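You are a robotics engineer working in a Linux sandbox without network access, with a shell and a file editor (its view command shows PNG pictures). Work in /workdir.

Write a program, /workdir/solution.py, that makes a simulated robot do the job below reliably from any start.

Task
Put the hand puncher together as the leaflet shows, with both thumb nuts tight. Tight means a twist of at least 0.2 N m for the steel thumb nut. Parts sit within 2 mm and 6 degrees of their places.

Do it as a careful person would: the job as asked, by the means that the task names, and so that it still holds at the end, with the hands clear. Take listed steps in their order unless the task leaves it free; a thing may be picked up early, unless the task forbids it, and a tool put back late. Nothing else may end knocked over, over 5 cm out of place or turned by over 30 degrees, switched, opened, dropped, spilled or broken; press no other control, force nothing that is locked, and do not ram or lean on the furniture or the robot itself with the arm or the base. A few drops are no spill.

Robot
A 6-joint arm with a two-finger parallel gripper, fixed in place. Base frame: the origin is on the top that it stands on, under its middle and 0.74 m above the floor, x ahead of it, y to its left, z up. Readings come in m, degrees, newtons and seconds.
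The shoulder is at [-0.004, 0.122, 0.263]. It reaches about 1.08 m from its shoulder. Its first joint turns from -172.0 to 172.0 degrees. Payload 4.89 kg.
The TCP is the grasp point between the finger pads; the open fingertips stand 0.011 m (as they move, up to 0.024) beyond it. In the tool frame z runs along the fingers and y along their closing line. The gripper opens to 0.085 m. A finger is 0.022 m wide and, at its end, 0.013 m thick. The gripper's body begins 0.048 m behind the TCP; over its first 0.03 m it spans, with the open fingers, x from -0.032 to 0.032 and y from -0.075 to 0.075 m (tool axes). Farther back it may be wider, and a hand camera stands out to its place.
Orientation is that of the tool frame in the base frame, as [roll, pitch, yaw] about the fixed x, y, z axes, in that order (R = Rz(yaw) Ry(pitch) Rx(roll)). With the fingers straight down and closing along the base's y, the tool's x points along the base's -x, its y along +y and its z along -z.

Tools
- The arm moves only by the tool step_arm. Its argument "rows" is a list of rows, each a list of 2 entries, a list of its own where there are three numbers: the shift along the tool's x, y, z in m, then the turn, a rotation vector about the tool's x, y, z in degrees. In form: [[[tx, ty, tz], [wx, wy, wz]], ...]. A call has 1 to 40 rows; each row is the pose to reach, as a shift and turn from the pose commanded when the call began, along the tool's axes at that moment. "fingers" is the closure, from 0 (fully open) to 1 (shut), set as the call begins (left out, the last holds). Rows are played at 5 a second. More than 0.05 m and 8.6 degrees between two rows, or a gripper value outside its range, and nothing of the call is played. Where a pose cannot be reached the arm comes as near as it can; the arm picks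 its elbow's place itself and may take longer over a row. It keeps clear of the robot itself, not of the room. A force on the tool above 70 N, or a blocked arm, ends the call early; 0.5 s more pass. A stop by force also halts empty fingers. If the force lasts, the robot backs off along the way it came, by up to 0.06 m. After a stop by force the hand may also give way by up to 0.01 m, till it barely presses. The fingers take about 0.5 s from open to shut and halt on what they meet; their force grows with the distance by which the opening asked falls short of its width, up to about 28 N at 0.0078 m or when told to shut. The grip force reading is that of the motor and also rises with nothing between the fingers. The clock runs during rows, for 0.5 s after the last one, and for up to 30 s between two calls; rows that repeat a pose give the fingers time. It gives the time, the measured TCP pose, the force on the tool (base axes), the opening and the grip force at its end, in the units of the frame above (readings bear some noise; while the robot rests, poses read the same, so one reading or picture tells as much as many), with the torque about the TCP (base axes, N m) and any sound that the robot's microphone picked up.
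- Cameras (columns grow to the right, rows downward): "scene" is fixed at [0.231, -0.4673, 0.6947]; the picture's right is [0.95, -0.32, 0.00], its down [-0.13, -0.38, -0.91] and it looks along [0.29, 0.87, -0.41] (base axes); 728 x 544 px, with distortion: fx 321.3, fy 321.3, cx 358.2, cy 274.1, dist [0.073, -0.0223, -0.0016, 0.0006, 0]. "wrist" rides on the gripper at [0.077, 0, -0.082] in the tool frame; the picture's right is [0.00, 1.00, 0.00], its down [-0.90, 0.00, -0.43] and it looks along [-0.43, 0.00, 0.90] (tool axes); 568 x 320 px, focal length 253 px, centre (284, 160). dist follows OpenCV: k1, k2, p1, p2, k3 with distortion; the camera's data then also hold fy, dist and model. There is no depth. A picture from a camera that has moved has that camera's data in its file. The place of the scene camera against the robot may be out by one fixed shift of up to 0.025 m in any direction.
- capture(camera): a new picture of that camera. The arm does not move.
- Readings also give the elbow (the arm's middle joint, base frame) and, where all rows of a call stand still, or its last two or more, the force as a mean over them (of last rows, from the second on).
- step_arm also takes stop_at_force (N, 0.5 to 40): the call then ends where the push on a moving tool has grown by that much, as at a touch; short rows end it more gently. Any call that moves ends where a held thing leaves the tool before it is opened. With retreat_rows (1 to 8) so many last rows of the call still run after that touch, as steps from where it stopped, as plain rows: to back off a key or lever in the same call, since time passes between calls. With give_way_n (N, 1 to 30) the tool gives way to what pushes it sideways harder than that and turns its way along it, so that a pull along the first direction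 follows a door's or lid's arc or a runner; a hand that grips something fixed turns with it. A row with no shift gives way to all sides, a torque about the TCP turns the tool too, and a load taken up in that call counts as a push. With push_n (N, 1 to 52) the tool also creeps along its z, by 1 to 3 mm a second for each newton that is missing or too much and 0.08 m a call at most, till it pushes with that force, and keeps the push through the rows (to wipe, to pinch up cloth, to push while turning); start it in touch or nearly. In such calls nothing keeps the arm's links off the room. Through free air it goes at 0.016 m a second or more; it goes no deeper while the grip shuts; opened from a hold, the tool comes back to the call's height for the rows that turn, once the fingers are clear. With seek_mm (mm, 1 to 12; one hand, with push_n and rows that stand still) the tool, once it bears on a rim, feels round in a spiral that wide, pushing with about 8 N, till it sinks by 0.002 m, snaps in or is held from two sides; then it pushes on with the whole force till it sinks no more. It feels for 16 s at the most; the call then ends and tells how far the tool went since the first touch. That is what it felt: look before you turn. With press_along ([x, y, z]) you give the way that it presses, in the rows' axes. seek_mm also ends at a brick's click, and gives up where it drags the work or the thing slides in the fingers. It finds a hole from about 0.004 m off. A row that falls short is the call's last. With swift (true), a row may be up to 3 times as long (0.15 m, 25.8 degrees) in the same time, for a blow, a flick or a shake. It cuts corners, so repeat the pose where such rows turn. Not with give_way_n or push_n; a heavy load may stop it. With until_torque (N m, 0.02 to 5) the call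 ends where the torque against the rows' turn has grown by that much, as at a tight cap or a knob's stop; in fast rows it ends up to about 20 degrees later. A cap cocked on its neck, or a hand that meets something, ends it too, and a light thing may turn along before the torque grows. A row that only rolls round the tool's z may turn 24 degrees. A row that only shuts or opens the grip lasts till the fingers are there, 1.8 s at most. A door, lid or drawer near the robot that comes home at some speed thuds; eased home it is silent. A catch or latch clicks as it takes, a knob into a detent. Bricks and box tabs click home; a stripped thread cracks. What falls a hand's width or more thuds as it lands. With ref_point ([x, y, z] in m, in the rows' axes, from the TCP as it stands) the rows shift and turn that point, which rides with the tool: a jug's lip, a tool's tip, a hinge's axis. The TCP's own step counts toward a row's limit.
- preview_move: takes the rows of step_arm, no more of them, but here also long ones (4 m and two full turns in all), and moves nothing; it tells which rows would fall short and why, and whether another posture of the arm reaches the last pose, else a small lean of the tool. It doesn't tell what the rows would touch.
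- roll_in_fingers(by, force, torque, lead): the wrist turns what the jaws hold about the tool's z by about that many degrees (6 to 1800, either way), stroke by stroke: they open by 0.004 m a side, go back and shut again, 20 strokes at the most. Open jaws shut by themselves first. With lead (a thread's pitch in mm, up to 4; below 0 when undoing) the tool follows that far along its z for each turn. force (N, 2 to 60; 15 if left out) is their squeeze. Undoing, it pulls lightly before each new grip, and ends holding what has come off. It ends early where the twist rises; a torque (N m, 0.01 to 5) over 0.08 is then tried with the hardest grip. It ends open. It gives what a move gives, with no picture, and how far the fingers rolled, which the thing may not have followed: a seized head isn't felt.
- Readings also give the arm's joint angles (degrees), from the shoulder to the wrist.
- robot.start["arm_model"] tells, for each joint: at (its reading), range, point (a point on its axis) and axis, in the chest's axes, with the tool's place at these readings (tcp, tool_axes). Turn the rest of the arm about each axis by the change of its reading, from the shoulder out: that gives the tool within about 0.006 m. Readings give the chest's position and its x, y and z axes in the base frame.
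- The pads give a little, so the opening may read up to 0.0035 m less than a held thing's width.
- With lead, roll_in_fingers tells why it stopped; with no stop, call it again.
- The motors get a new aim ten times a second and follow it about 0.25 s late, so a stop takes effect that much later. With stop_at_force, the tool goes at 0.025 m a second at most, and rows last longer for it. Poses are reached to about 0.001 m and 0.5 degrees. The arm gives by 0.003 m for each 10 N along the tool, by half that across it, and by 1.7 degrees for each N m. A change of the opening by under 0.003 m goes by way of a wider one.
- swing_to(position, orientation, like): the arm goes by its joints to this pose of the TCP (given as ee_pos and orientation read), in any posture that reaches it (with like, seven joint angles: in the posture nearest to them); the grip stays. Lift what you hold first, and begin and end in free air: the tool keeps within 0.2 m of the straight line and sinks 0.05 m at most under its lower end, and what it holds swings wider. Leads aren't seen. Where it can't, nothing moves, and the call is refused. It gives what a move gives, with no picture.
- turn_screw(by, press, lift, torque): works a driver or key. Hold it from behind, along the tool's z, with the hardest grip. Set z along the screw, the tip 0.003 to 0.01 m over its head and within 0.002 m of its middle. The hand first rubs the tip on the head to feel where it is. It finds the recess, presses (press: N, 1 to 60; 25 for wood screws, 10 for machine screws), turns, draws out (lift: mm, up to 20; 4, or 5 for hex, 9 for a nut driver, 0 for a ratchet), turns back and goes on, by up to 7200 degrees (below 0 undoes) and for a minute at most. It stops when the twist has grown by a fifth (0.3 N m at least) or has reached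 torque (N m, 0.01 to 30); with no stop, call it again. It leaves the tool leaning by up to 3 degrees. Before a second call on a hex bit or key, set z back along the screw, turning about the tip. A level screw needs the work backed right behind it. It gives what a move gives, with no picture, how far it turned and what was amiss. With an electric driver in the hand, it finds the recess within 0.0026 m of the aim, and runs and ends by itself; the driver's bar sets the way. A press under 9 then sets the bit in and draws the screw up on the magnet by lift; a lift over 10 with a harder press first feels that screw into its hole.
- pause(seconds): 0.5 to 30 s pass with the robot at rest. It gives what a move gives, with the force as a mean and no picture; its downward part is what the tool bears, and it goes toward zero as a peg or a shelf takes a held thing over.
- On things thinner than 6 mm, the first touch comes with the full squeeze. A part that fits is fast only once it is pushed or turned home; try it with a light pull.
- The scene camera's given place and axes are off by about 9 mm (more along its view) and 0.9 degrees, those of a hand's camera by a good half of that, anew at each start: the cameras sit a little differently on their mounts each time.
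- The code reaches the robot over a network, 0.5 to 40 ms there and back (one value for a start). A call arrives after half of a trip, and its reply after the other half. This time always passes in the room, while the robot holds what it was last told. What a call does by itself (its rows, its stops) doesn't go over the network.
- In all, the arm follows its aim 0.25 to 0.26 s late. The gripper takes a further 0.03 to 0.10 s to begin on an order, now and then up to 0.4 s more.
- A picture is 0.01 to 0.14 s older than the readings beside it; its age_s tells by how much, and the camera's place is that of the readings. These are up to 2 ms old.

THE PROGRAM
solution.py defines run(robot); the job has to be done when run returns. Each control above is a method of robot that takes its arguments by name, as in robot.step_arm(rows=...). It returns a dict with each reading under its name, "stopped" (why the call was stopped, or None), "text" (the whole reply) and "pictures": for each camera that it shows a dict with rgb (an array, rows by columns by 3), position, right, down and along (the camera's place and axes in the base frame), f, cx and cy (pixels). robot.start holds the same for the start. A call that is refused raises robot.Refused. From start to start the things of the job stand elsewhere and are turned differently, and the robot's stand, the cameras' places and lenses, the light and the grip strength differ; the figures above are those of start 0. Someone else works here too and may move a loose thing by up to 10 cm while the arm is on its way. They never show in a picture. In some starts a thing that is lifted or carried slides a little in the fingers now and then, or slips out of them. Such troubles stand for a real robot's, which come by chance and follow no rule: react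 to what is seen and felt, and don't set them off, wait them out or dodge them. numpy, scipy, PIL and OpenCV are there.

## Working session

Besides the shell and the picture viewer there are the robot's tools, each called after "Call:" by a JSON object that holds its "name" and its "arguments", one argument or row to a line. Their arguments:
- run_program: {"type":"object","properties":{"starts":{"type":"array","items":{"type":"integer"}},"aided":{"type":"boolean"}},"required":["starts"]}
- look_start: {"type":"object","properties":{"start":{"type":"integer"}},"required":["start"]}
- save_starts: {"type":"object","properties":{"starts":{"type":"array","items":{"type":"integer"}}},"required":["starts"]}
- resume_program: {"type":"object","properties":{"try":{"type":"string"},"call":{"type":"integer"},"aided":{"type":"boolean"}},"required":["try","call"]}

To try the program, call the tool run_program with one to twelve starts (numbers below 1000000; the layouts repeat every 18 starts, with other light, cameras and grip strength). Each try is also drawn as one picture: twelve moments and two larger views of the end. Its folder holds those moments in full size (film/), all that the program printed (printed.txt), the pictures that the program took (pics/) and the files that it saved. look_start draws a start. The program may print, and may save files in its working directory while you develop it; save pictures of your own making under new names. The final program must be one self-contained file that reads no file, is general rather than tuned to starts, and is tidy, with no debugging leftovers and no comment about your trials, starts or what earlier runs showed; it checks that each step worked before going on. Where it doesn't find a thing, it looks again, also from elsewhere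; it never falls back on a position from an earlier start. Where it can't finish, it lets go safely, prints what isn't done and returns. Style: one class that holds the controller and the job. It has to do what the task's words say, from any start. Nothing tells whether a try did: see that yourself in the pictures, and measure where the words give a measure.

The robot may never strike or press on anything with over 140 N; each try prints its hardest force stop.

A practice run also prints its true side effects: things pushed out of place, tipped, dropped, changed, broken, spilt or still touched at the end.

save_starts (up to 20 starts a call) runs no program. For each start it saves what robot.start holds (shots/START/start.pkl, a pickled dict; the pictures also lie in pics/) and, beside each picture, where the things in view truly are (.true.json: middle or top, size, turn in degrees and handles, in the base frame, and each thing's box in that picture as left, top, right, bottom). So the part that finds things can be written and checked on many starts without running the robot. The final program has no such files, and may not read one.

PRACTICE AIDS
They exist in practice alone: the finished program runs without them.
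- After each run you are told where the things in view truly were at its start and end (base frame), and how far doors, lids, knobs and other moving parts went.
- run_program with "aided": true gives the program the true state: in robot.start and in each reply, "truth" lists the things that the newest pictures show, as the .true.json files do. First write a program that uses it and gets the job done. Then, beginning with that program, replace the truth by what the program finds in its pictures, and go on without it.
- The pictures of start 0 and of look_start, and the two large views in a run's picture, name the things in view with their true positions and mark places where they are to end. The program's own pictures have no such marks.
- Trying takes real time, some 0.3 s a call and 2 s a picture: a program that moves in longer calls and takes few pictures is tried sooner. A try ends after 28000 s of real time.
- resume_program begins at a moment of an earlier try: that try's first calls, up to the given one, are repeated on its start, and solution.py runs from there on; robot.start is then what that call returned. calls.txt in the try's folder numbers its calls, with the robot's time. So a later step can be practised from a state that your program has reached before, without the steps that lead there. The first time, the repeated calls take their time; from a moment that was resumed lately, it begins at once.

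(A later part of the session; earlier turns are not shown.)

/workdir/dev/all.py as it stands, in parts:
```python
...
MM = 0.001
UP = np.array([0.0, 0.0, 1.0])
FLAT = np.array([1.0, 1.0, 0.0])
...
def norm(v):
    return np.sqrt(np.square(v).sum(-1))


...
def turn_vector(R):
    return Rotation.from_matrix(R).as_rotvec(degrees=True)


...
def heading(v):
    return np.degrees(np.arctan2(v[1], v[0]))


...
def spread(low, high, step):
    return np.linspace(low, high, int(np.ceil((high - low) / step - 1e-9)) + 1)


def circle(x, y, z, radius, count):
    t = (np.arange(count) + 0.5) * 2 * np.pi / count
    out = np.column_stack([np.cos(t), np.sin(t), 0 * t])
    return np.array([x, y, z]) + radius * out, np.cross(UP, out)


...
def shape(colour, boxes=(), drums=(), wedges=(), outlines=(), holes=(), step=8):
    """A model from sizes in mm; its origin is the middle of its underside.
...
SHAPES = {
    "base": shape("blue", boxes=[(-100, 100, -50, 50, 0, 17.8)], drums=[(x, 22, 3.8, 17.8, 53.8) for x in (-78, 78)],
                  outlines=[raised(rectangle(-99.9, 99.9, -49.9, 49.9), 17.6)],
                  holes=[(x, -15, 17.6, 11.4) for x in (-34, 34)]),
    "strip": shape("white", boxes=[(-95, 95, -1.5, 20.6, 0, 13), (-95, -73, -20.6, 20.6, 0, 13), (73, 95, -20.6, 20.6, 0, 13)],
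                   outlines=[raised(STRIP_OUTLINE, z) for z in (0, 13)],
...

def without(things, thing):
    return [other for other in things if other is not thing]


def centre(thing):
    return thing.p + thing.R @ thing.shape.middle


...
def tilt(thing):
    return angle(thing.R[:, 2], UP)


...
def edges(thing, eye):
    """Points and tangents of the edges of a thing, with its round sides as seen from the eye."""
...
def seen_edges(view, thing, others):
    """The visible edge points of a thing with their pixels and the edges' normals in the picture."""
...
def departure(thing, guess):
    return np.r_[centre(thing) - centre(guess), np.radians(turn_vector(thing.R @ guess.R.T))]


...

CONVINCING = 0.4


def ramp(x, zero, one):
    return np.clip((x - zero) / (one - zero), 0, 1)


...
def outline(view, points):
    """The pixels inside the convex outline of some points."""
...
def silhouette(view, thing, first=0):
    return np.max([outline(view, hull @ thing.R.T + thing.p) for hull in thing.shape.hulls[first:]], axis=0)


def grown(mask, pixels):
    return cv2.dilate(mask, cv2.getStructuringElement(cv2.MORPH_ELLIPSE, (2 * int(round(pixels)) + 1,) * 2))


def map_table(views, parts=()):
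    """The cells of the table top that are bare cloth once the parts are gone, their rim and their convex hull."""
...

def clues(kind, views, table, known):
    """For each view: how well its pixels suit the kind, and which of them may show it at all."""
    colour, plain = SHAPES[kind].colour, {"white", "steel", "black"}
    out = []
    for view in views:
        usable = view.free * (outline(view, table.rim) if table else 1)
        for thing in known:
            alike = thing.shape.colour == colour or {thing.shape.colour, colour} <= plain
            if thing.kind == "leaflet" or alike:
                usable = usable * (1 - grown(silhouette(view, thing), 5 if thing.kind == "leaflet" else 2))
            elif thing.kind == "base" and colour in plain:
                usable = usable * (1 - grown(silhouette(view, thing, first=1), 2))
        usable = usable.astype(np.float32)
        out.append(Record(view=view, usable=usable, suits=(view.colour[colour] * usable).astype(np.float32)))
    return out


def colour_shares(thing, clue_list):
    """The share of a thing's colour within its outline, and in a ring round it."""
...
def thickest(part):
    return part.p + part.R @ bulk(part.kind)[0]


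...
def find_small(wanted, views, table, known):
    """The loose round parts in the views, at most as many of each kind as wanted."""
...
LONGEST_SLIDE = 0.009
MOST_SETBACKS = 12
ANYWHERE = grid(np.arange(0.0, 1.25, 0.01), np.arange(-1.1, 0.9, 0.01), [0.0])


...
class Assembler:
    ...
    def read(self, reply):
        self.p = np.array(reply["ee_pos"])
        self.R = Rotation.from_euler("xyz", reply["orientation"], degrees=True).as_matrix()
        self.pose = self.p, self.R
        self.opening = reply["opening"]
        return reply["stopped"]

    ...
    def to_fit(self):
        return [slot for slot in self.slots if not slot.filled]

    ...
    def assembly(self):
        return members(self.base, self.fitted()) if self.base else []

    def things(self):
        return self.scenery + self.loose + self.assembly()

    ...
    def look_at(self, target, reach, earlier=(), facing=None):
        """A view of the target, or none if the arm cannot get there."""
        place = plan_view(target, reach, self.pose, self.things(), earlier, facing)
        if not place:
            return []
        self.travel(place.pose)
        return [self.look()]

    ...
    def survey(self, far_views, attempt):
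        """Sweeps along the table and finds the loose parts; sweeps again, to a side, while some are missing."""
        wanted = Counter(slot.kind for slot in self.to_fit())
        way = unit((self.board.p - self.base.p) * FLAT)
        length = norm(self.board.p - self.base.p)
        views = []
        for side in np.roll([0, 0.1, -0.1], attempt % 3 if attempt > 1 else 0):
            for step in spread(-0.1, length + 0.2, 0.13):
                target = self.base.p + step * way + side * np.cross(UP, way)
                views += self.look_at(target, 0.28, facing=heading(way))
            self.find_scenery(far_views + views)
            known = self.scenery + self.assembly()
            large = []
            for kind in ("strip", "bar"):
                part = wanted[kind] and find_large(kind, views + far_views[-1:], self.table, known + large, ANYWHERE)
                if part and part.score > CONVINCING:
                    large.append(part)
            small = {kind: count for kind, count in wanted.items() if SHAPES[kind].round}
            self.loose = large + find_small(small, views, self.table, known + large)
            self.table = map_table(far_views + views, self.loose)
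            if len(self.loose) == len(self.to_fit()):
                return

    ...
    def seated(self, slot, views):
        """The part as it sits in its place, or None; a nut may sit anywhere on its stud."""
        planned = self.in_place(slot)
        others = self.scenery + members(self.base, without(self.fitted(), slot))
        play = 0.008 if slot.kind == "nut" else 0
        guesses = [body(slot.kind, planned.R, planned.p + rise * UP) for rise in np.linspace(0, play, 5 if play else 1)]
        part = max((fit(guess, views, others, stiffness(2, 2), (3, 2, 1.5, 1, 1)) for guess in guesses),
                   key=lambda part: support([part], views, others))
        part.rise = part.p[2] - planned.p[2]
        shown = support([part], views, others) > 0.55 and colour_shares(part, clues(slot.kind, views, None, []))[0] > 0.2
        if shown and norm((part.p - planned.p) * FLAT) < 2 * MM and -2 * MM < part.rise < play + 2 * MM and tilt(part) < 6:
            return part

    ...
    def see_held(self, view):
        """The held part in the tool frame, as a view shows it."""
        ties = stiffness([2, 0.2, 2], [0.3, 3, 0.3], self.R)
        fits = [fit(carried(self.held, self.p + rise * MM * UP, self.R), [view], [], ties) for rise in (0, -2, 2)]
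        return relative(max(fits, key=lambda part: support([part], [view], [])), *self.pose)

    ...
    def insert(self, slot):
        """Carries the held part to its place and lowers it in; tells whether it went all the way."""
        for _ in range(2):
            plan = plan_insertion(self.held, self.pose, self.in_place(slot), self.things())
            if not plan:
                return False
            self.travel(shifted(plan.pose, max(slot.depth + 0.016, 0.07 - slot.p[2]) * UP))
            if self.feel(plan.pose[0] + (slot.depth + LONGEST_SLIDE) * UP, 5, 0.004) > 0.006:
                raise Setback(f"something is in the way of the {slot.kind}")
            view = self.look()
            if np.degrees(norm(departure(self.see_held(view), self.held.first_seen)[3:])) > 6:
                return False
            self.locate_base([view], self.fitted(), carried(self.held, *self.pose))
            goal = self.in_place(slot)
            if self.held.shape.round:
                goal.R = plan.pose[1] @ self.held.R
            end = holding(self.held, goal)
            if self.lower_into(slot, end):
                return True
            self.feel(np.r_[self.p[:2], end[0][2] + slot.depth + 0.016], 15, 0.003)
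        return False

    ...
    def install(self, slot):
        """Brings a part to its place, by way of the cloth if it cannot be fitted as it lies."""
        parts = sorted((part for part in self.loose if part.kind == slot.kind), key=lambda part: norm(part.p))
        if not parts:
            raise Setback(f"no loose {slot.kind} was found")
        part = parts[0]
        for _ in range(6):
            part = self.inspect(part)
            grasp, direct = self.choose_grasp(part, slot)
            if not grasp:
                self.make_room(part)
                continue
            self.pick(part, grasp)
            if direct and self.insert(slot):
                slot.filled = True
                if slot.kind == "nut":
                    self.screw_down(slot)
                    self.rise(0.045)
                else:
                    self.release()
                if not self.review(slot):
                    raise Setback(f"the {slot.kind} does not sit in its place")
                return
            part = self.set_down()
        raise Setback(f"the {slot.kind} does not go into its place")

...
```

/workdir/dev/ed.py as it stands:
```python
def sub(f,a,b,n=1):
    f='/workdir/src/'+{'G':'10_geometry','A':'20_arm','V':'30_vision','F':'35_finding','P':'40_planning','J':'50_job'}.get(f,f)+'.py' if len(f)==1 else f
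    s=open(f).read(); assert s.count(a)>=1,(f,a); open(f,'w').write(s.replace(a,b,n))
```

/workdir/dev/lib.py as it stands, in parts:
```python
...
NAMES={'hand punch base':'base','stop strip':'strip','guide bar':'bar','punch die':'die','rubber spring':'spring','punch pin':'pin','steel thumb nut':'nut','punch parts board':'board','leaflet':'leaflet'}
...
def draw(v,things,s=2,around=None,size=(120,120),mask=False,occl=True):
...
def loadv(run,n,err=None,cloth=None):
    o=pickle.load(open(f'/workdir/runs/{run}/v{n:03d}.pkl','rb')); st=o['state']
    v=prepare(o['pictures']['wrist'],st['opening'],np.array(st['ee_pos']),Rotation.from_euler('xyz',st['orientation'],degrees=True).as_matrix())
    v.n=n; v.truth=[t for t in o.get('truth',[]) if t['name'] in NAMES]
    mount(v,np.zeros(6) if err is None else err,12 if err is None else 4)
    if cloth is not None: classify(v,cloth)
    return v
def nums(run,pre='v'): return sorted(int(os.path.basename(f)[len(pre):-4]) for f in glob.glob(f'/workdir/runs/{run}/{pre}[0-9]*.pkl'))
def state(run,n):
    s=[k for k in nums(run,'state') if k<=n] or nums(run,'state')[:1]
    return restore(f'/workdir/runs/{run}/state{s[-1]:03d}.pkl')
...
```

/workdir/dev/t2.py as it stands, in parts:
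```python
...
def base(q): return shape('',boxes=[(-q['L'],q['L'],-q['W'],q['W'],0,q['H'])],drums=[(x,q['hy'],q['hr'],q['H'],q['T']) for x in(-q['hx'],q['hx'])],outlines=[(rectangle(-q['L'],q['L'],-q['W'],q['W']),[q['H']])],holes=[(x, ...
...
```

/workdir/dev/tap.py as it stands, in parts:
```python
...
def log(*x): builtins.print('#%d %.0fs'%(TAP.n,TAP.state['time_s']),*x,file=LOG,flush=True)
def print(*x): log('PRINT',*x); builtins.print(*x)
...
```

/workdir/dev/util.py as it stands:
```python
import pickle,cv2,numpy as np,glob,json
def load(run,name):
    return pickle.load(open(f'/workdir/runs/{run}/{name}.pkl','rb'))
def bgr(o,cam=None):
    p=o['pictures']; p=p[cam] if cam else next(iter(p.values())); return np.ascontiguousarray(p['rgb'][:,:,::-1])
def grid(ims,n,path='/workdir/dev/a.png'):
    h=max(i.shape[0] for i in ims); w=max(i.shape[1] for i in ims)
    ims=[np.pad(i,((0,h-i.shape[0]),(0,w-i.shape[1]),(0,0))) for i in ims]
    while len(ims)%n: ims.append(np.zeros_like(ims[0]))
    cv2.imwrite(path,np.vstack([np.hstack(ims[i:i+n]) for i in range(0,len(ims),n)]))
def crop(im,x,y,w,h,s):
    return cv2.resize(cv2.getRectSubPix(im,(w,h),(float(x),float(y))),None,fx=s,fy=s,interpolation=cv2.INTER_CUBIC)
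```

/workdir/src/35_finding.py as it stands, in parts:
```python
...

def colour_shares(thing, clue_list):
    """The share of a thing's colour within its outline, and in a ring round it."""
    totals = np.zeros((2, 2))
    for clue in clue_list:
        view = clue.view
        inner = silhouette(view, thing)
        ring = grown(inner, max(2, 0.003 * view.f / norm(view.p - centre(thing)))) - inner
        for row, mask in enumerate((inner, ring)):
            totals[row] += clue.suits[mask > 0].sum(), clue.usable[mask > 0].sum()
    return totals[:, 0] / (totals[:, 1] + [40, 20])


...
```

View /workdir/dev/a.png

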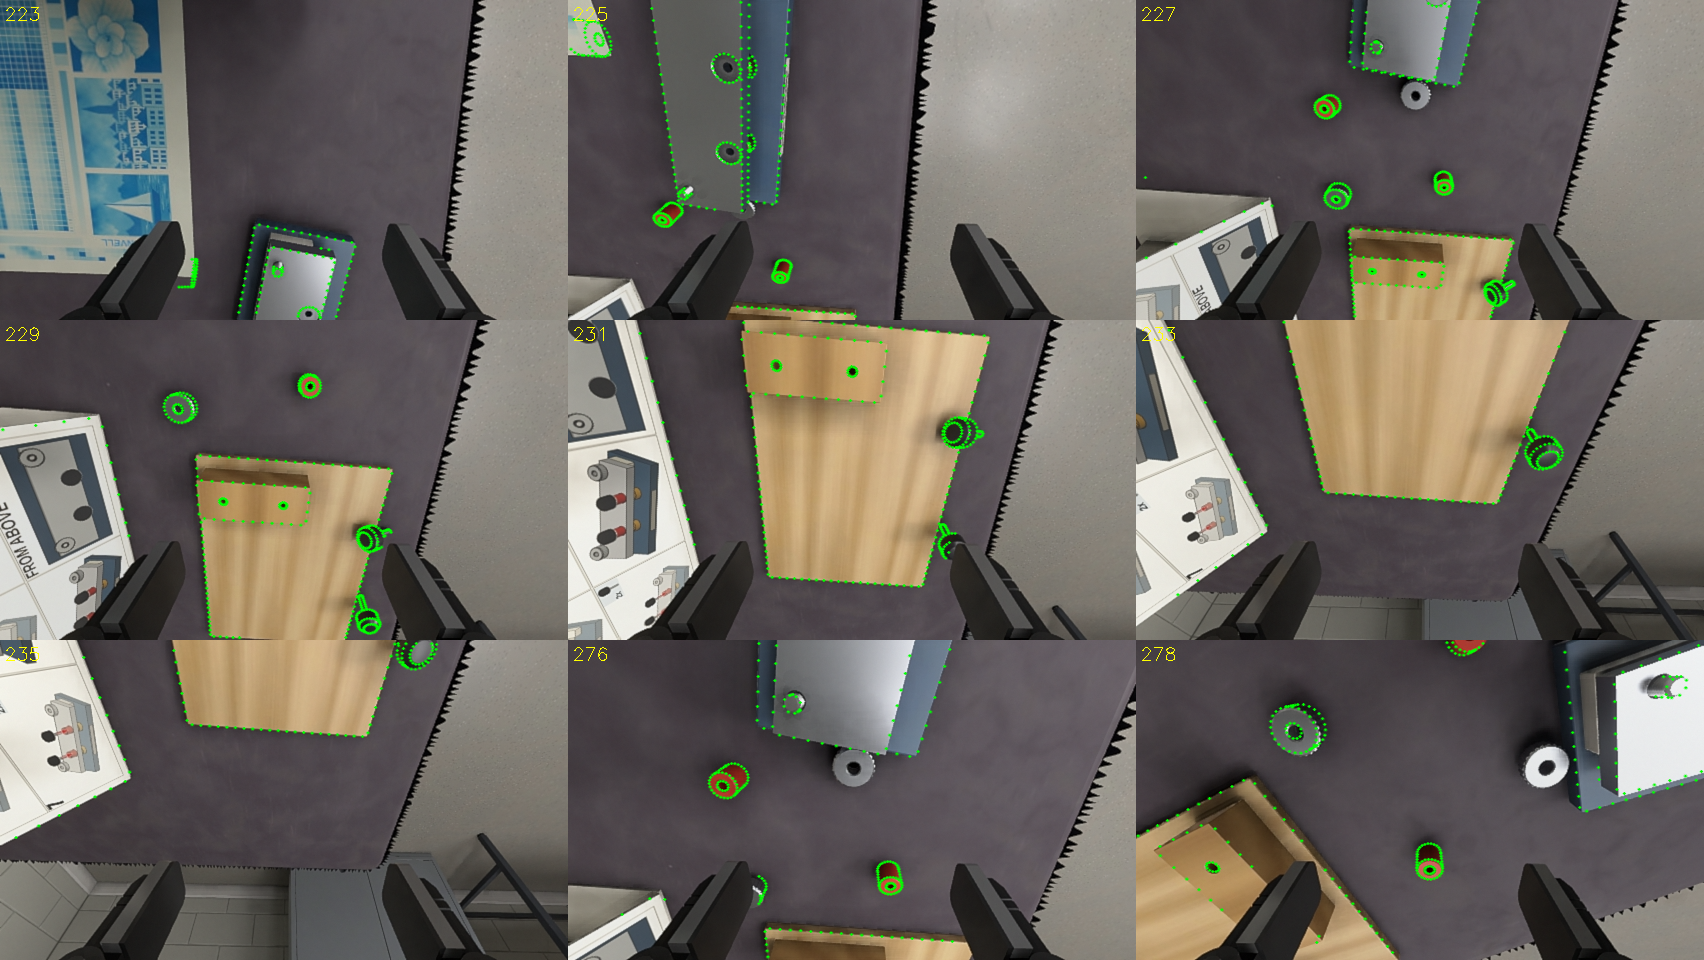

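```bash
cd /workdir && python3 - <<'E'
import sys; sys.path.insert(0,'dev')
from ed import sub
sub('J','''MOST_SETBACKS = 12
''','''MOST_SETBACKS = 12
SWEEPS = ((0, 0), (0.08, 120), (-0.08, -120), (0, 60))  # each with its shift to the side and the camera's turn
''')
sub('J','''        """Sweeps along the table and finds the loose parts; sweeps again, to a side, while some are missing."""''',
'''        """Sweeps along the table and finds the loose parts; sweeps in other ways while some are missing or in doubt."""''')
sub('J','''        for side in np.roll([0, 0.1, -0.1], attempt % 3 if attempt > 1 else 0):
            for step in spread(-0.1, length + 0.2, 0.13):
                target = self.base.p + step * way + side * np.cross(UP, way)
                views += self.look_at(target, 0.28, facing=heading(way))''','''        for side, spin in np.roll(SWEEPS, attempt // 3, axis=0):
            for step in spread(-0.1, length + 0.2, 0.13):
                target = self.base.p + step * way + side * np.cross(UP, way)
                views += self.look_at(target, 0.28, facing=heading(way) + spin)''')
sub('J','''            if len(self.loose) == len(self.to_fit()):
                return''','''            if sum(part.score > CERTAIN for part in self.loose) == len(self.to_fit()):
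                return''')
sub('F','CONVINCING = 0.4\n','CONVINCING, CERTAIN = 0.4, 0.52\n')
sub('J','''        if shown and norm((part.p - planned.p) * FLAT) < 2 * MM and -2 * MM < part.rise < play + 2 * MM and tilt(part) < 6:
            return part''','''        aside = norm((thickest(part) - thickest(planned) if part.shape.round else part.p - planned.p) * FLAT)
        if shown and aside < 2 * MM and -2 * MM < part.rise < play + 2 * MM and tilt(part) < 6:
            return part''')
sub('J','''            if np.degrees(norm(departure(self.see_held(view), self.held.first_seen)[3:])) > 6:
                return False''','''            seen = self.see_held(view)
            if min(norm(turn_vector(seen.R.T @ before.R)) for before in (self.held, self.held.first_seen)) > 6:
                return False''')
sub('J','key=lambda part: norm(part.p))','key=lambda part: norm(part.p - self.base.p))')
sub('F','''def clues(kind, views, table, known):
    """For each view: how well its pixels suit the kind, and which of them may show it at all."""
    colour, plain = SHAPES[kind].colour, {"white", "steel", "black"}
    out = []
    for view in views:
        usable = view.free * (outline(view, table.rim) if table else 1)
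        for thing in known:
            alike = thing.shape.colour == colour or {thing.shape.colour, colour} <= plain
            if thing.kind == "leaflet" or alike:
                usable = usable * (1 - grown(silhouette(view, thing), 5 if thing.kind == "leaflet" else 2))
            elif thing.kind == "base" and colour in plain:
                usable = usable * (1 - grown(silhouette(view, thing, first=1), 2))
        usable = usable.astype(np.float32)
        out.append(Record(view=view, usable=usable, suits=(view.colour[colour] * usable).astype(np.float32)))
    return out
''','''def marks(view, thing):
    """The blank faces of a flat thing as a mask, and the patches on them where edges betray something else."""
    scale = view.f / norm(centre(thing) - view.p)
    own = np.zeros(view.free.shape, np.uint8)
    for pixel in np.int32(np.round(seen_edges(view, thing, [])[1])):
        cv2.circle(own, pixel.tolist(), int(0.004 * scale + 2), 1, -1)
    blank = silhouette(view, thing) * (1 - own)
    strange = blank * np.uint8(view.tensor[..., 0] + view.tensor[..., 2] > 0.05 ** 2)
    return blank, 1 - grown(1 - grown(strange, 0.007 * scale), 0.007 * scale)


def clues(kind, views, table, known):
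    """For each view: how well its pixels suit the kind, and which of them may show it at all."""
    colour, plain = SHAPES[kind].colour, {"white", "steel", "black"}
    out = []
    for view in views:
        usable, suits = view.free * (outline(view, table.rim) if table else 1), view.colour[colour]
        for thing in known:
            alike = thing.shape.colour == colour or {thing.shape.colour, colour} <= plain
            if alike and thing.kind in ("strip", "bar") and SHAPES[kind].round:
                blank, patches = marks(view, thing)
                usable = usable * (1 - grown(silhouette(view, thing), 2) + blank)
                suits = np.where(blank, patches * ramp(suits, 0, 0.4), suits)
            elif alike or thing.kind == "leaflet":
                usable = usable * (1 - grown(silhouette(view, thing), 5 if thing.kind == "leaflet" else 2))
            elif thing.kind == "base" and colour in plain:
                usable = usable * (1 - grown(silhouette(view, thing, first=1), 2))
        out.append(Record(view=view, usable=np.float32(usable), suits=np.float32(suits * usable)))
    return out
''')
E
cat > dev/t24.py <<'E'
from lib import *
run='013_start59'
ims=[]
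N=nums(run)
a=state(run,N[-1])
for n in N[-26::3]:
    v=loadv(run,n,a.mount_error,a.cloth)
    known=[t for t in a.things() if t.kind not in('nut','pin')]
    c=clues('nut',[v],a.table,known)[0]
    im=draw(v,[],1); m=np.dstack([c.usable*80,c.suits*255,c.suits*255]).astype(np.uint8)
    ims+=[np.vstack([im,m])]
tile(ims[:6],3)
E
cd dev && python3 t24.py
```

```text
(no output)
```

View /workdir/dev/a.png

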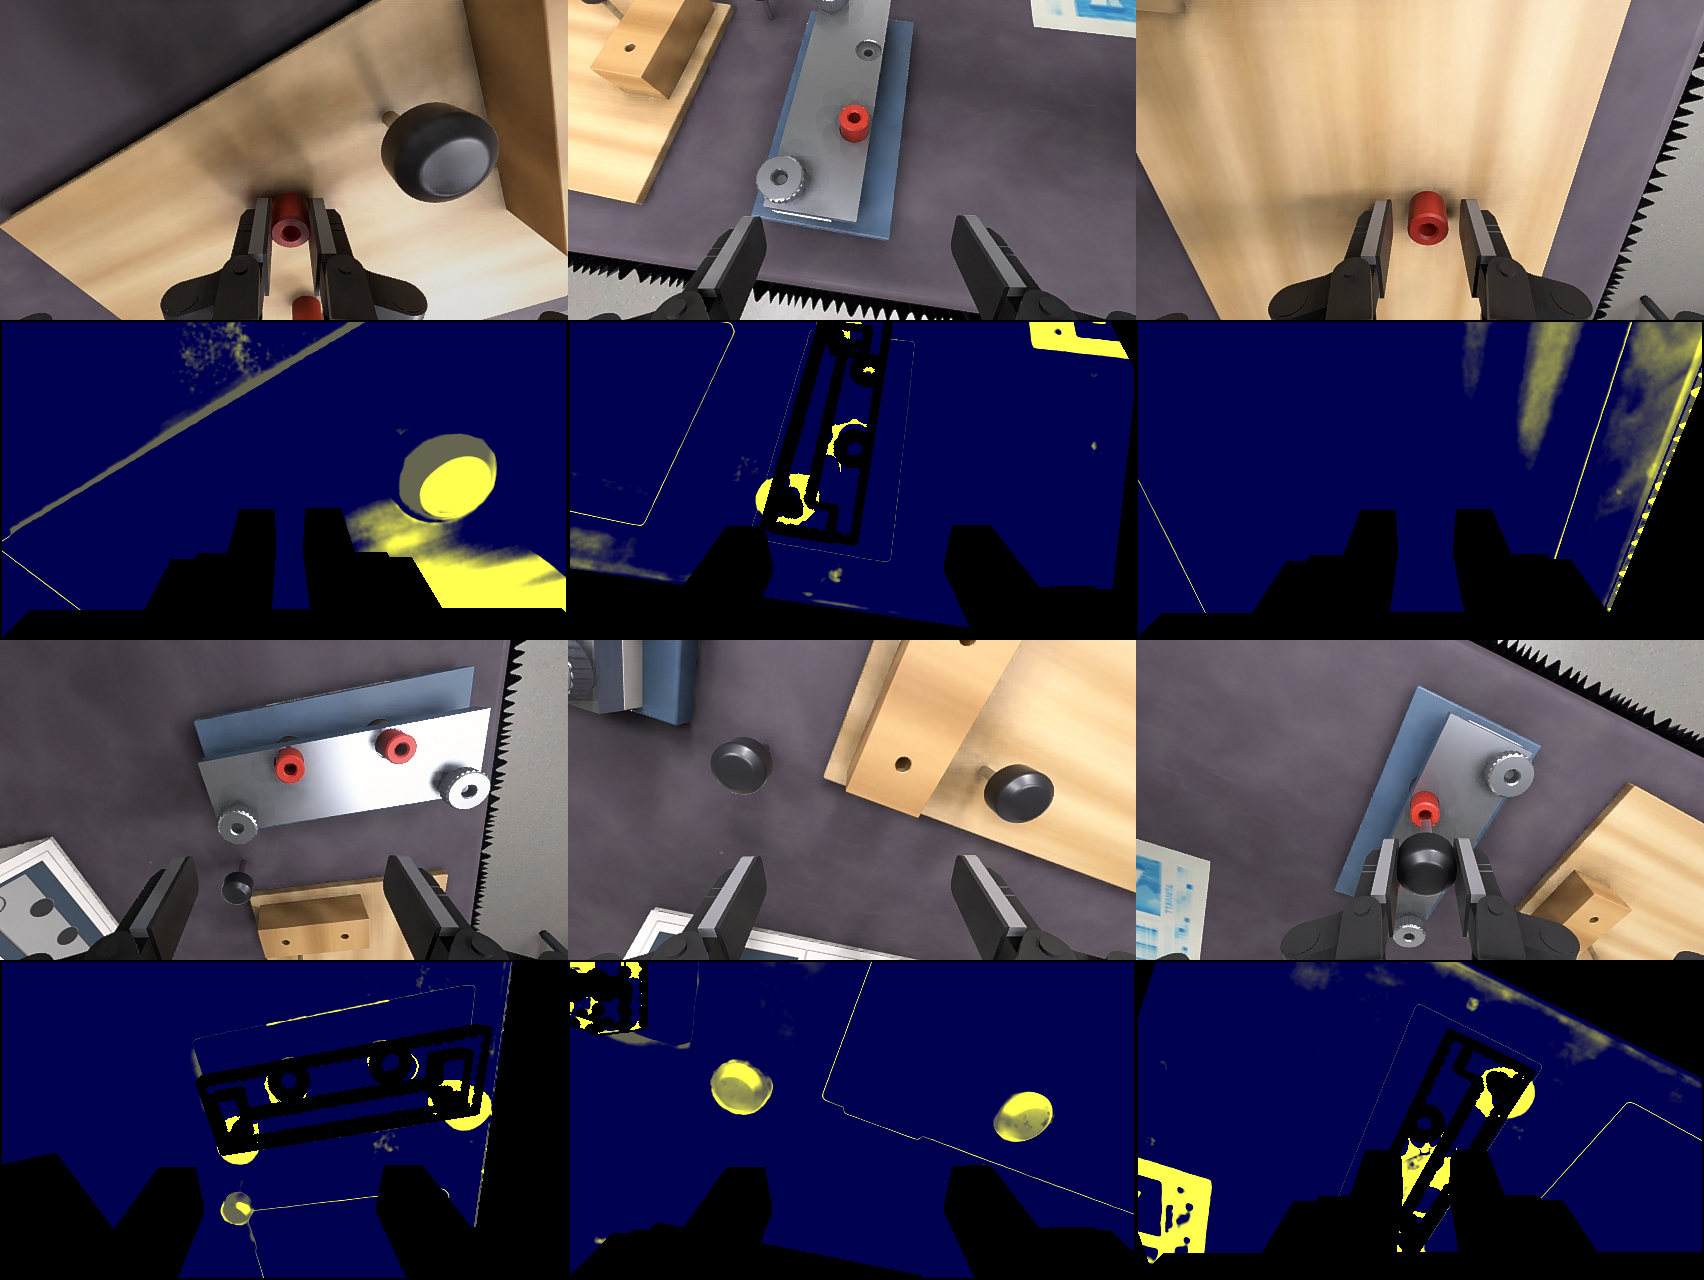

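```bash
cd /workdir && python3 - <<'E'
import re
f='src/35_finding.py'; s=open(f).read()
a=s.index('def marks('); b=s.index('def colour_shares')
s=s[:a]+'''def marks(view, flats):
    """Three masks: the faces of some flat things, their own edges, and patches where other edges betray something."""
    faces = np.max([silhouette(view, flat) for flat in flats], axis=0)
    own, scale = np.zeros_like(faces), view.f / min(norm(centre(flat) - view.p) for flat in flats)
    for flat in flats:
        for pixel in np.int32(np.round(seen_edges(view, flat, without(flats, flat))[1])):
            cv2.circle(own, pixel.tolist(), int(0.004 * scale + 1), 1, -1)
    strange = faces * (1 - own) * (view.tensor[..., 0] + view.tensor[..., 2] > 0.05 ** 2)
    faces = grown(faces, 2)
    return faces, own * faces, 1 - grown(1 - grown(strange, 0.007 * scale), 0.007 * scale)


def clues(kind, views, table, known):
    """For each view: how well its pixels suit the kind, and which of them may show it at all.

    Known things of a like colour are left out; but on the strip and the bar, a nut or pin shows by its edges.
    """
    colour, plain = SHAPES[kind].colour, {"white", "steel", "black"}
    flats = [thing for thing in known if thing.kind in ("strip", "bar") and kind in ("nut", "pin")]
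    out = []
    for view in views:
        usable, suits = view.free * (outline(view, table.rim) if table else 1), view.colour[colour]
        for thing in without(known, *flats):
            alike = thing.shape.colour == colour or {thing.shape.colour, colour} <= plain
            if thing.kind == "leaflet" or alike:
                usable = usable * (1 - grown(silhouette(view, thing), 5 if thing.kind == "leaflet" else 2))
            elif thing.kind == "base" and colour in plain:
                usable = usable * (1 - grown(silhouette(view, thing, first=1), 2))
        if flats:
            faces, own, patches = marks(view, flats)
            usable, suits = usable * (1 - own), np.where(faces, patches * ramp(suits, 0, 0.4), suits)
        out.append(Record(view=view, usable=np.float32(usable), suits=np.float32(suits * usable)))
    return out


'''+s[b:]
open(f,'w').write(s)
import sys; sys.path.insert(0,'dev')
from ed import sub
sub('G','''def without(things, thing):
    return [other for other in things if other is not thing]''','''def without(things, *left_out):
    return [thing for thing in things if not any(thing is other for other in left_out)]''')
E
cd dev && python3 t24.py && cat t16.py t17.py
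```

```text
# replay inspect of round parts
from lib import *
import re,time
kinds=sys.argv[1].split(',')
for run in sys.argv[2:]:
    N=nums(run)
    for l in open(f'/workdir/runs/{run}/log.txt'):
        m=re.match(r'#(\d+) \d+s inspect (!!)?(\w+) (.*) cpu',l)
        if not m or m[3] not in kinds: continue
        n=int(m[1]); a=state(run,n); V=[loadv(run,k,a.mount_error,a.cloth) for k in N if k<=n][-2:] if 0 else [loadv(run,k,a.mount_error,a.cloth) for k in [k for k in N if k<=n][-2:]]
        kind=m[3]; T=[t for t in V[-1].truth if NAMES[t['name']]==kind]
        t=min(T,key=lambda t:norm(np.array(t['centre'])-V[-1].p-V[-1].R[:,2]*.15))
        c=np.array(t['centre']); others=a.scenery+[a.base]+[centred(NAMES[u['name']],turn(UP,u['yaw']),np.array(u['centre'])) for u in V[-1].truth if u is not t and NAMES[u['name']] not in('base','board','leaflet')]
        t0=time.time(); f=find_round(kind,clues(kind,V,a.table,others),others,c,0.025 if kind=='pin' and t['tilt']>5 else .015)
        print(run[-7:],n,m[4],'-> %.2f t%.0f'%(f.score,tilt(f)),(centre(f)-c).round(4)*1000,'%.0fs'%(time.time()-t0))
from lib import *
for run in sys.argv[1:]:
    N=nums(run); a=state(run,1); V=[loadv(run,k,None,a.cloth) for k in N[:3]]
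    T=[t for k in N[:25] for t in pickle.load(open(f'/workdir/runs/{run}/v{k:03d}.pkl','rb'))['truth'] if t['name']=='leaflet']
    a.slots=empty_slots()
    try: a.find_scenery(V)
    except Setback as e: print(run,e); continue
    l=a.scenery[1]; h=a.table.hull
    print(run,'%.2f'%l.score,T and (centre(l)-T[0]['centre'])*1000,T and wrap(heading(l.R[:,0])-T[0]['yaw']),'inside by',T and -(h[:,:2]@T[0]['centre'][:2]+h[:,2]).max(),'board %.2f'%a.board.score)
```

View /workdir/dev/a.png

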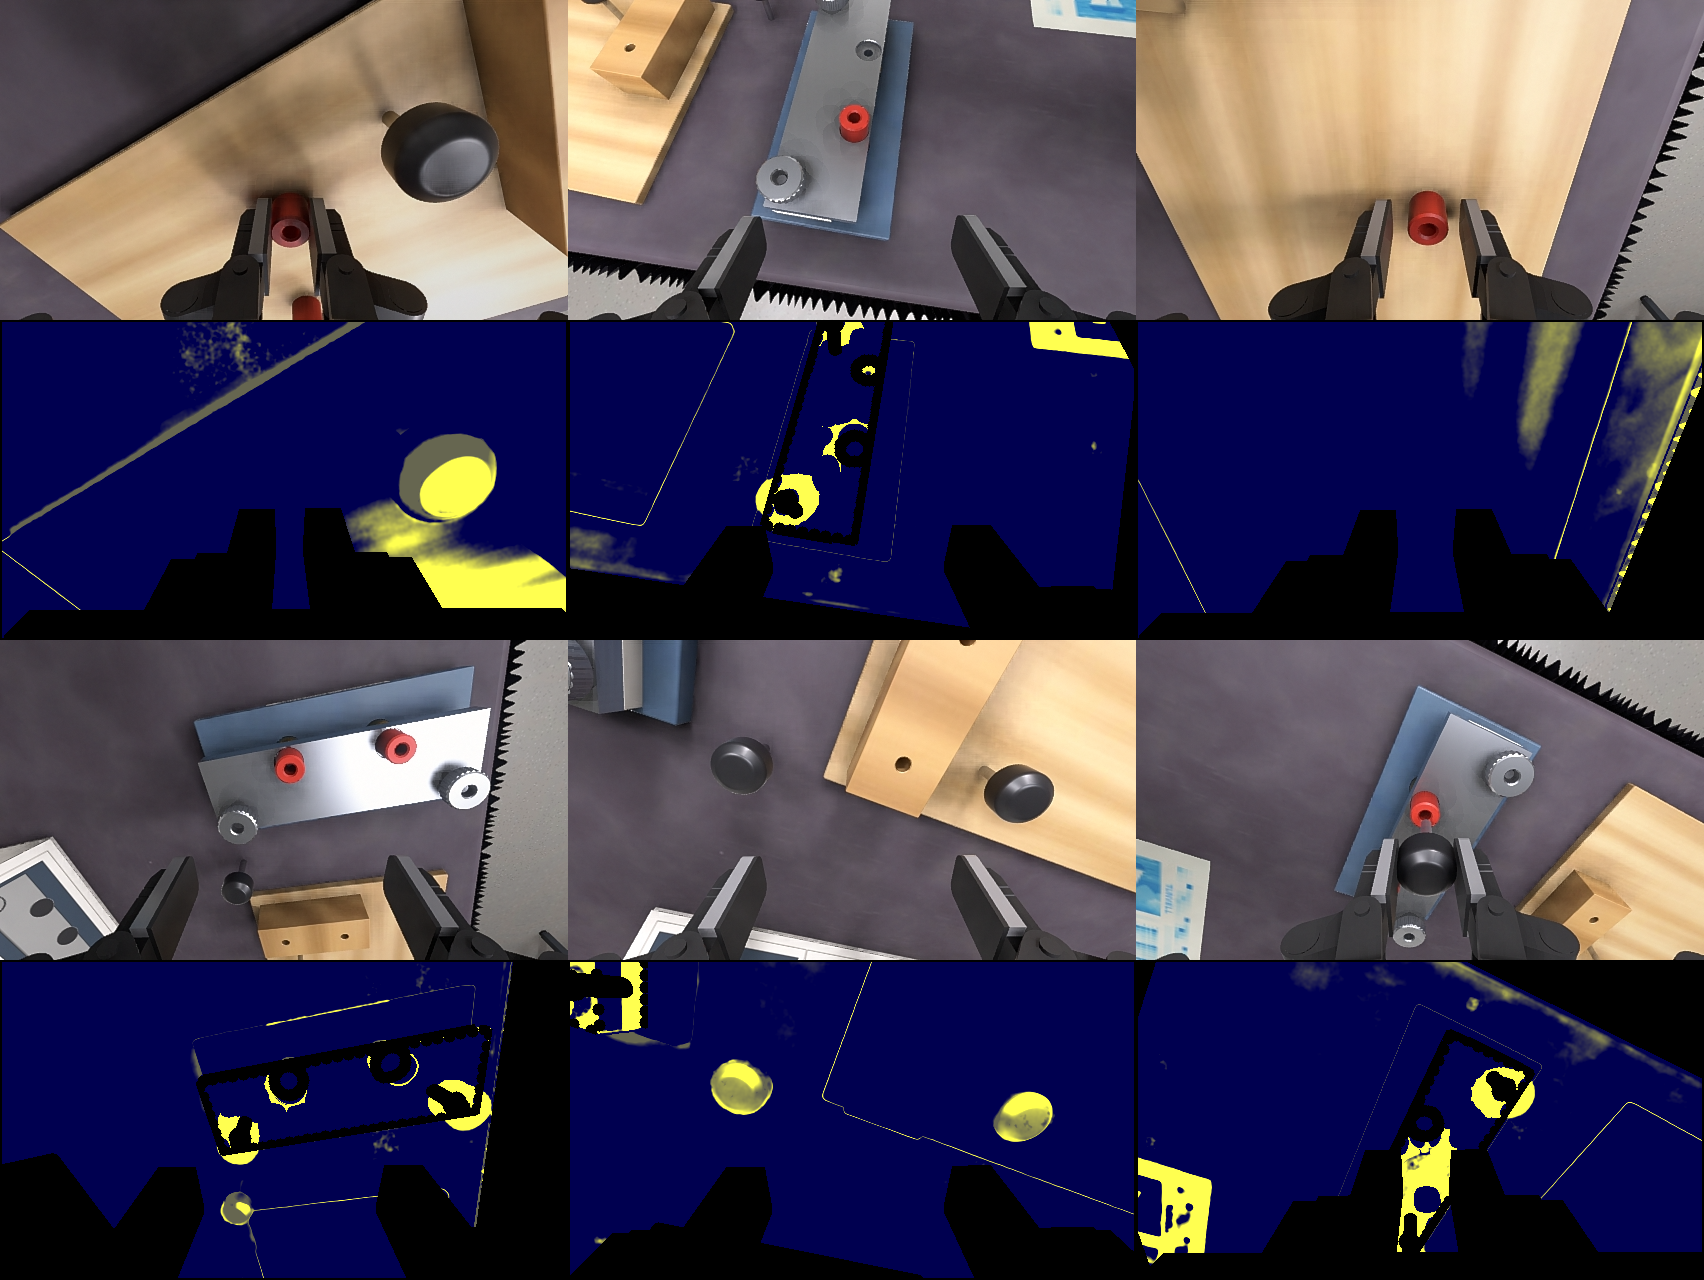

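```bash
cd /workdir && cat > dev/t25.py <<'E'
# replay find_small of surveys
from lib import *
import re,time
for run in sys.argv[1:]:
    N=nums(run); prev=0
    for l in open(f'/workdir/runs/{run}/log.txt'):
        m=re.match(r'#(\d+) \d+s (\w+) ',l)
        if not m: continue
        n=int(m[1])
        if m[2]=='survey':
            a=state(run,n); V=[loadv(run,k,a.mount_error,a.cloth) for k in N if prev<k<=n]
            wanted=Counter(s.kind for s in a.to_fit() if s.shape.round)
            known=a.scenery+a.assembly()+[t for t in a.loose if not t.shape.round]
            table=map_table(V+[loadv(run,k,a.mount_error,a.cloth) for k in N[:3]])
            t0=time.time()
            import lib
            allc=[]; old=lib.find_round
            lib.find_round=lambda *x,**k:(allc.append(old(*x,**k)),allc[-1])[1]
            F=find_small(wanted,V,table,known); lib.find_round=old
            T=[t for v in V for t in v.truth]
            def err(f):
                c=[norm(np.array(t['centre'])-centre(f)) for t in T if NAMES[t['name']]==f.kind]; return min(c,default=1)*1000
            false=[(f.kind,round(f.score,2)) for f in allc if err(f)>15 and f.score>.33 and min(norm(np.array(t['centre'])-centre(f)) for t in T)>.015]
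            print(run[-7:],n,len(V),'found %d/%d'%(len(F),sum(wanted.values())),'min %.2f'%min([f.score for f in F],default=1),[(f.kind,round(f.score,2),round(err(f))) for f in F if err(f)>3 or f.score<.56],'false',false,'%.0fs'%(time.time()-t0),flush=True)
        if m[2] in('calibrate_camera','seated','overview','survey'): prev=n
E
cd dev && (python3 t25.py $(cd ../runs; ls -d 013_* ) > o1.txt 2>&1 & python3 t25.py $(cd ../runs; ls -d 012_*) > o2.txt 2>&1; wait); sed 's/np.float64//g' o1.txt o2.txt
```

```text
start54 44 14 found 8/8 min 0.56 [('pin', (0.56), 1)] false [('nut', (0.36)), ('pin', (0.43)), ('pin', (0.44))] 21s
start54 235 7 found 6/6 min 0.47 [('nut', (0.47), 153)] false [('nut', (0.47)), ('spring', (0.35))] 17s
start54 274 7 found 6/6 min 0.48 [('pin', (0.55), 1), ('nut', (0.48), 152)] false [] 18s
start55 30 7 found 8/8 min 0.65 [] false [('nut', (0.58)), ('spring', (0.34)), ('pin', (0.59))] 19s
start55 381 7 found 1/1 min 0.58 [] false [('pin', (0.37)), ('pin', (0.37))] 6s
start56 31 7 found 8/8 min 0.67 [] false [('die', (0.55)), ('pin', (0.38))] 18s
start56 314 7 found 4/4 min 0.67 [] false [('pin', (0.54))] 10s
start56 457 7 found 0/0 min 1.00 [] false [] 0s
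start59 28 6 found 8/8 min 0.69 [] false [('nut', (0.64)), ('nut', (0.6)), ('pin', (0.42)), ('pin', (0.42))] 18s
start61 30 7 found 8/8 min 0.66 [('die', (0.8), 4)] false [('nut', (0.59)), ('nut', (0.58)), ('pin', (0.57)), ('pin', (0.55)), ('pin', (0.46))] 16s
start63 31 7 found 8/8 min 0.68 [('die', (0.74), 13)] false [] 13s
start63 118 7 found 7/7 min 0.67 [] false [('pin', (0.34))] 14s
start36 44 14 found 8/8 min 0.53 [('pin', (0.53), 1)] false [('nut', (0.36)), ('pin', (0.41)), ('pin', (0.43))] 31s
start37 30 7 found 8/8 min 0.63 [] false [('nut', (0.53)), ('spring', (0.35)), ('pin', (0.54))] 16s
start39 30 7 found 8/8 min 0.62 [('pin', (0.62), 230)] false [('nut', (0.59)), ('nut', (0.56)), ('pin', (0.62)), ('pin', (0.61)), ('pin', (0.41))] 13s
start40 28 6 found 8/8 min 0.64 [] false [('nut', (0.44)), ('pin', (0.57))] 14s
start42 30 7 found 8/8 min 0.70 [('die', (0.72), 9)] false [('die', (0.66)), ('nut', (0.34)), ('nut', (0.52)), ('pin', (0.51))] 12s
start44 28 6 found 8/8 min 0.67 [] false [('die', (0.41)), ('nut', (0.61)), ('nut', (0.56)), ('pin', (0.56))] 19s
start45 31 7 found 8/8 min 0.64 [('die', (0.76), 9)] false [('die', (0.68)), ('pin', (0.37))] 15s
start46 30 7 found 8/8 min 0.46 [('pin', (0.46), 13)] false [('nut', (0.5)), ('pin', (0.43))] 10s
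start47 30 7 found 8/8 min 0.63 [('nut', (0.71), 6)] false [('nut', (0.52)), ('pin', (0.42))] 12s
start48 29 6 found 8/8 min 0.66 [] false [('die', (0.68)), ('pin', (0.52))] 12s
start49 30 7 found 8/8 min 0.66 [] false [('nut', (0.37)), ('nut', (0.53)), ('pin', (0.48)), ('pin', (0.39)), ('pin', (0.47))] 13s
start50 29 6 found 8/8 min 0.70 [('nut', (0.7), 3)] false [('die', (0.48)), ('pin', (0.37)), ('pin', (0.56))] 15s
```

```bash
cd /workdir && cat > dev/t26.py <<'E'
# show false candidates of surveys
from lib import *
import re,time,lib
ims=[]
for arg in sys.argv[1:]:
    run,n=arg.split(':'); n=int(n); N=nums(run); prev=0
    for l in open(f'/workdir/runs/{run}/log.txt'):
        m=re.match(r'#(\d+) \d+s (\w+) ',l)
        if m and int(m[1])<n and m[2] in('calibrate_camera','seated','overview','survey'): prev=int(m[1])
    a=state(run,n); V=[loadv(run,k,a.mount_error,a.cloth) for k in N if prev<k<=n]
    wanted=Counter(s.kind for s in a.to_fit() if s.shape.round)
    known=a.scenery+a.assembly()+[t for t in a.loose if not t.shape.round]
    table=map_table(V+[loadv(run,k,a.mount_error,a.cloth) for k in N[:3]])
    allc=[]; old=lib.find_round
    def fr(*x,**k):
        r=old(*x,**k); r.cl=x[1]; allc.append(r); return r
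    lib.find_round=fr
    F=find_small(wanted,V,table,known); lib.find_round=old
    T=[t for v in V for t in v.truth]
    for f in allc:
        if f.score>.45 and min(norm(np.array(t['centre'])-centre(f)) for t in T)>.015:
            print(run,f.kind,round(f.score,2),centre(f),round(tilt(f)),colour_shares(f,f.cl),len(f.cl))
            c=f.cl[0]; im=draw(c.view,[f],3,centre(f),(66,66)); cv2.putText(im,'%s %s %.2f'%(run[-2:],f.kind,f.score),(4,20),0,.6,(0,255,255),1)
            v=Record(**vars(c.view)); v.rgb=np.dstack([c.suits*255,c.suits*255,c.usable*80]).astype(np.uint8)
            ims.append(np.vstack([im,draw(v,[],3,centre(f),(66,66))]))
tile(ims,8)
E
cd dev && python3 t26.py 013_start55:30 013_start59:28 013_start61:30 012_start39:30 012_start42:30 012_start45:31 012_start48:29 013_start54:274 013_start56:314 012_start46:30
```

```text
013_start55 nut 0.58 [ 0.914 -0.085  0.013] 78 [0.699 0.004] 3
013_start55 pin 0.59 [ 0.912 -0.086  0.   ] 12 [0.53  0.003] 3
013_start59 nut 0.64 [ 0.963 -0.159  0.005] 54 [0.653 0.014] 2
013_start59 nut 0.6 [ 0.893 -0.141  0.016] 58 [0.57 0.  ] 2
013_start61 nut 0.59 [ 0.908 -0.019  0.012] 51 [0.556 0.004] 3
013_start61 nut 0.58 [ 0.973 -0.024  0.013] 36 [0.494 0.   ] 3
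013_start61 pin 0.57 [ 0.914 -0.018  0.002] 38 [0.497 0.003] 3
013_start61 pin 0.55 [ 0.981 -0.025  0.003] 38 [0.44 0.  ] 3
013_start61 pin 0.46 [ 0.718 -0.043  0.024] 180 [0.552 0.156] 2
012_start39 nut 0.59 [ 1.003 -0.073  0.016] 45 [0.568 0.   ] 2
012_start39 nut 0.56 [ 1.    -0.07   0.024] 59 [0.735 0.   ] 2
012_start39 pin 0.62 [ 1.009 -0.077  0.002] 31 [0.649 0.   ] 2
012_start39 pin 0.61 [ 1.004 -0.076  0.002] 21 [0.583 0.   ] 2
012_start42 die 0.66 [1.083 0.102 0.024] 43 [0.634 0.009] 2
012_start42 nut 0.52 [ 0.925 -0.028  0.017] 55 [0.665 0.   ] 2
012_start42 pin 0.51 [ 0.931 -0.03  -0.001] 20 [0.486 0.   ] 2
012_start45 die 0.68 [ 0.873 -0.617  0.021] 51 [0.665 0.   ] 3
012_start48 die 0.68 [ 0.807 -0.709  0.019] 49 [0.666 0.007] 3
012_start48 pin 0.52 [ 0.722 -0.639  0.001] 4 [0.438 0.   ] 4
013_start56 pin 0.54 [ 0.621 -0.214  0.019] 62 [0.71  0.165] 2
012_start46 nut 0.5 [ 0.208 -0.364  0.013] 108 [0.974 0.55 ] 3
```

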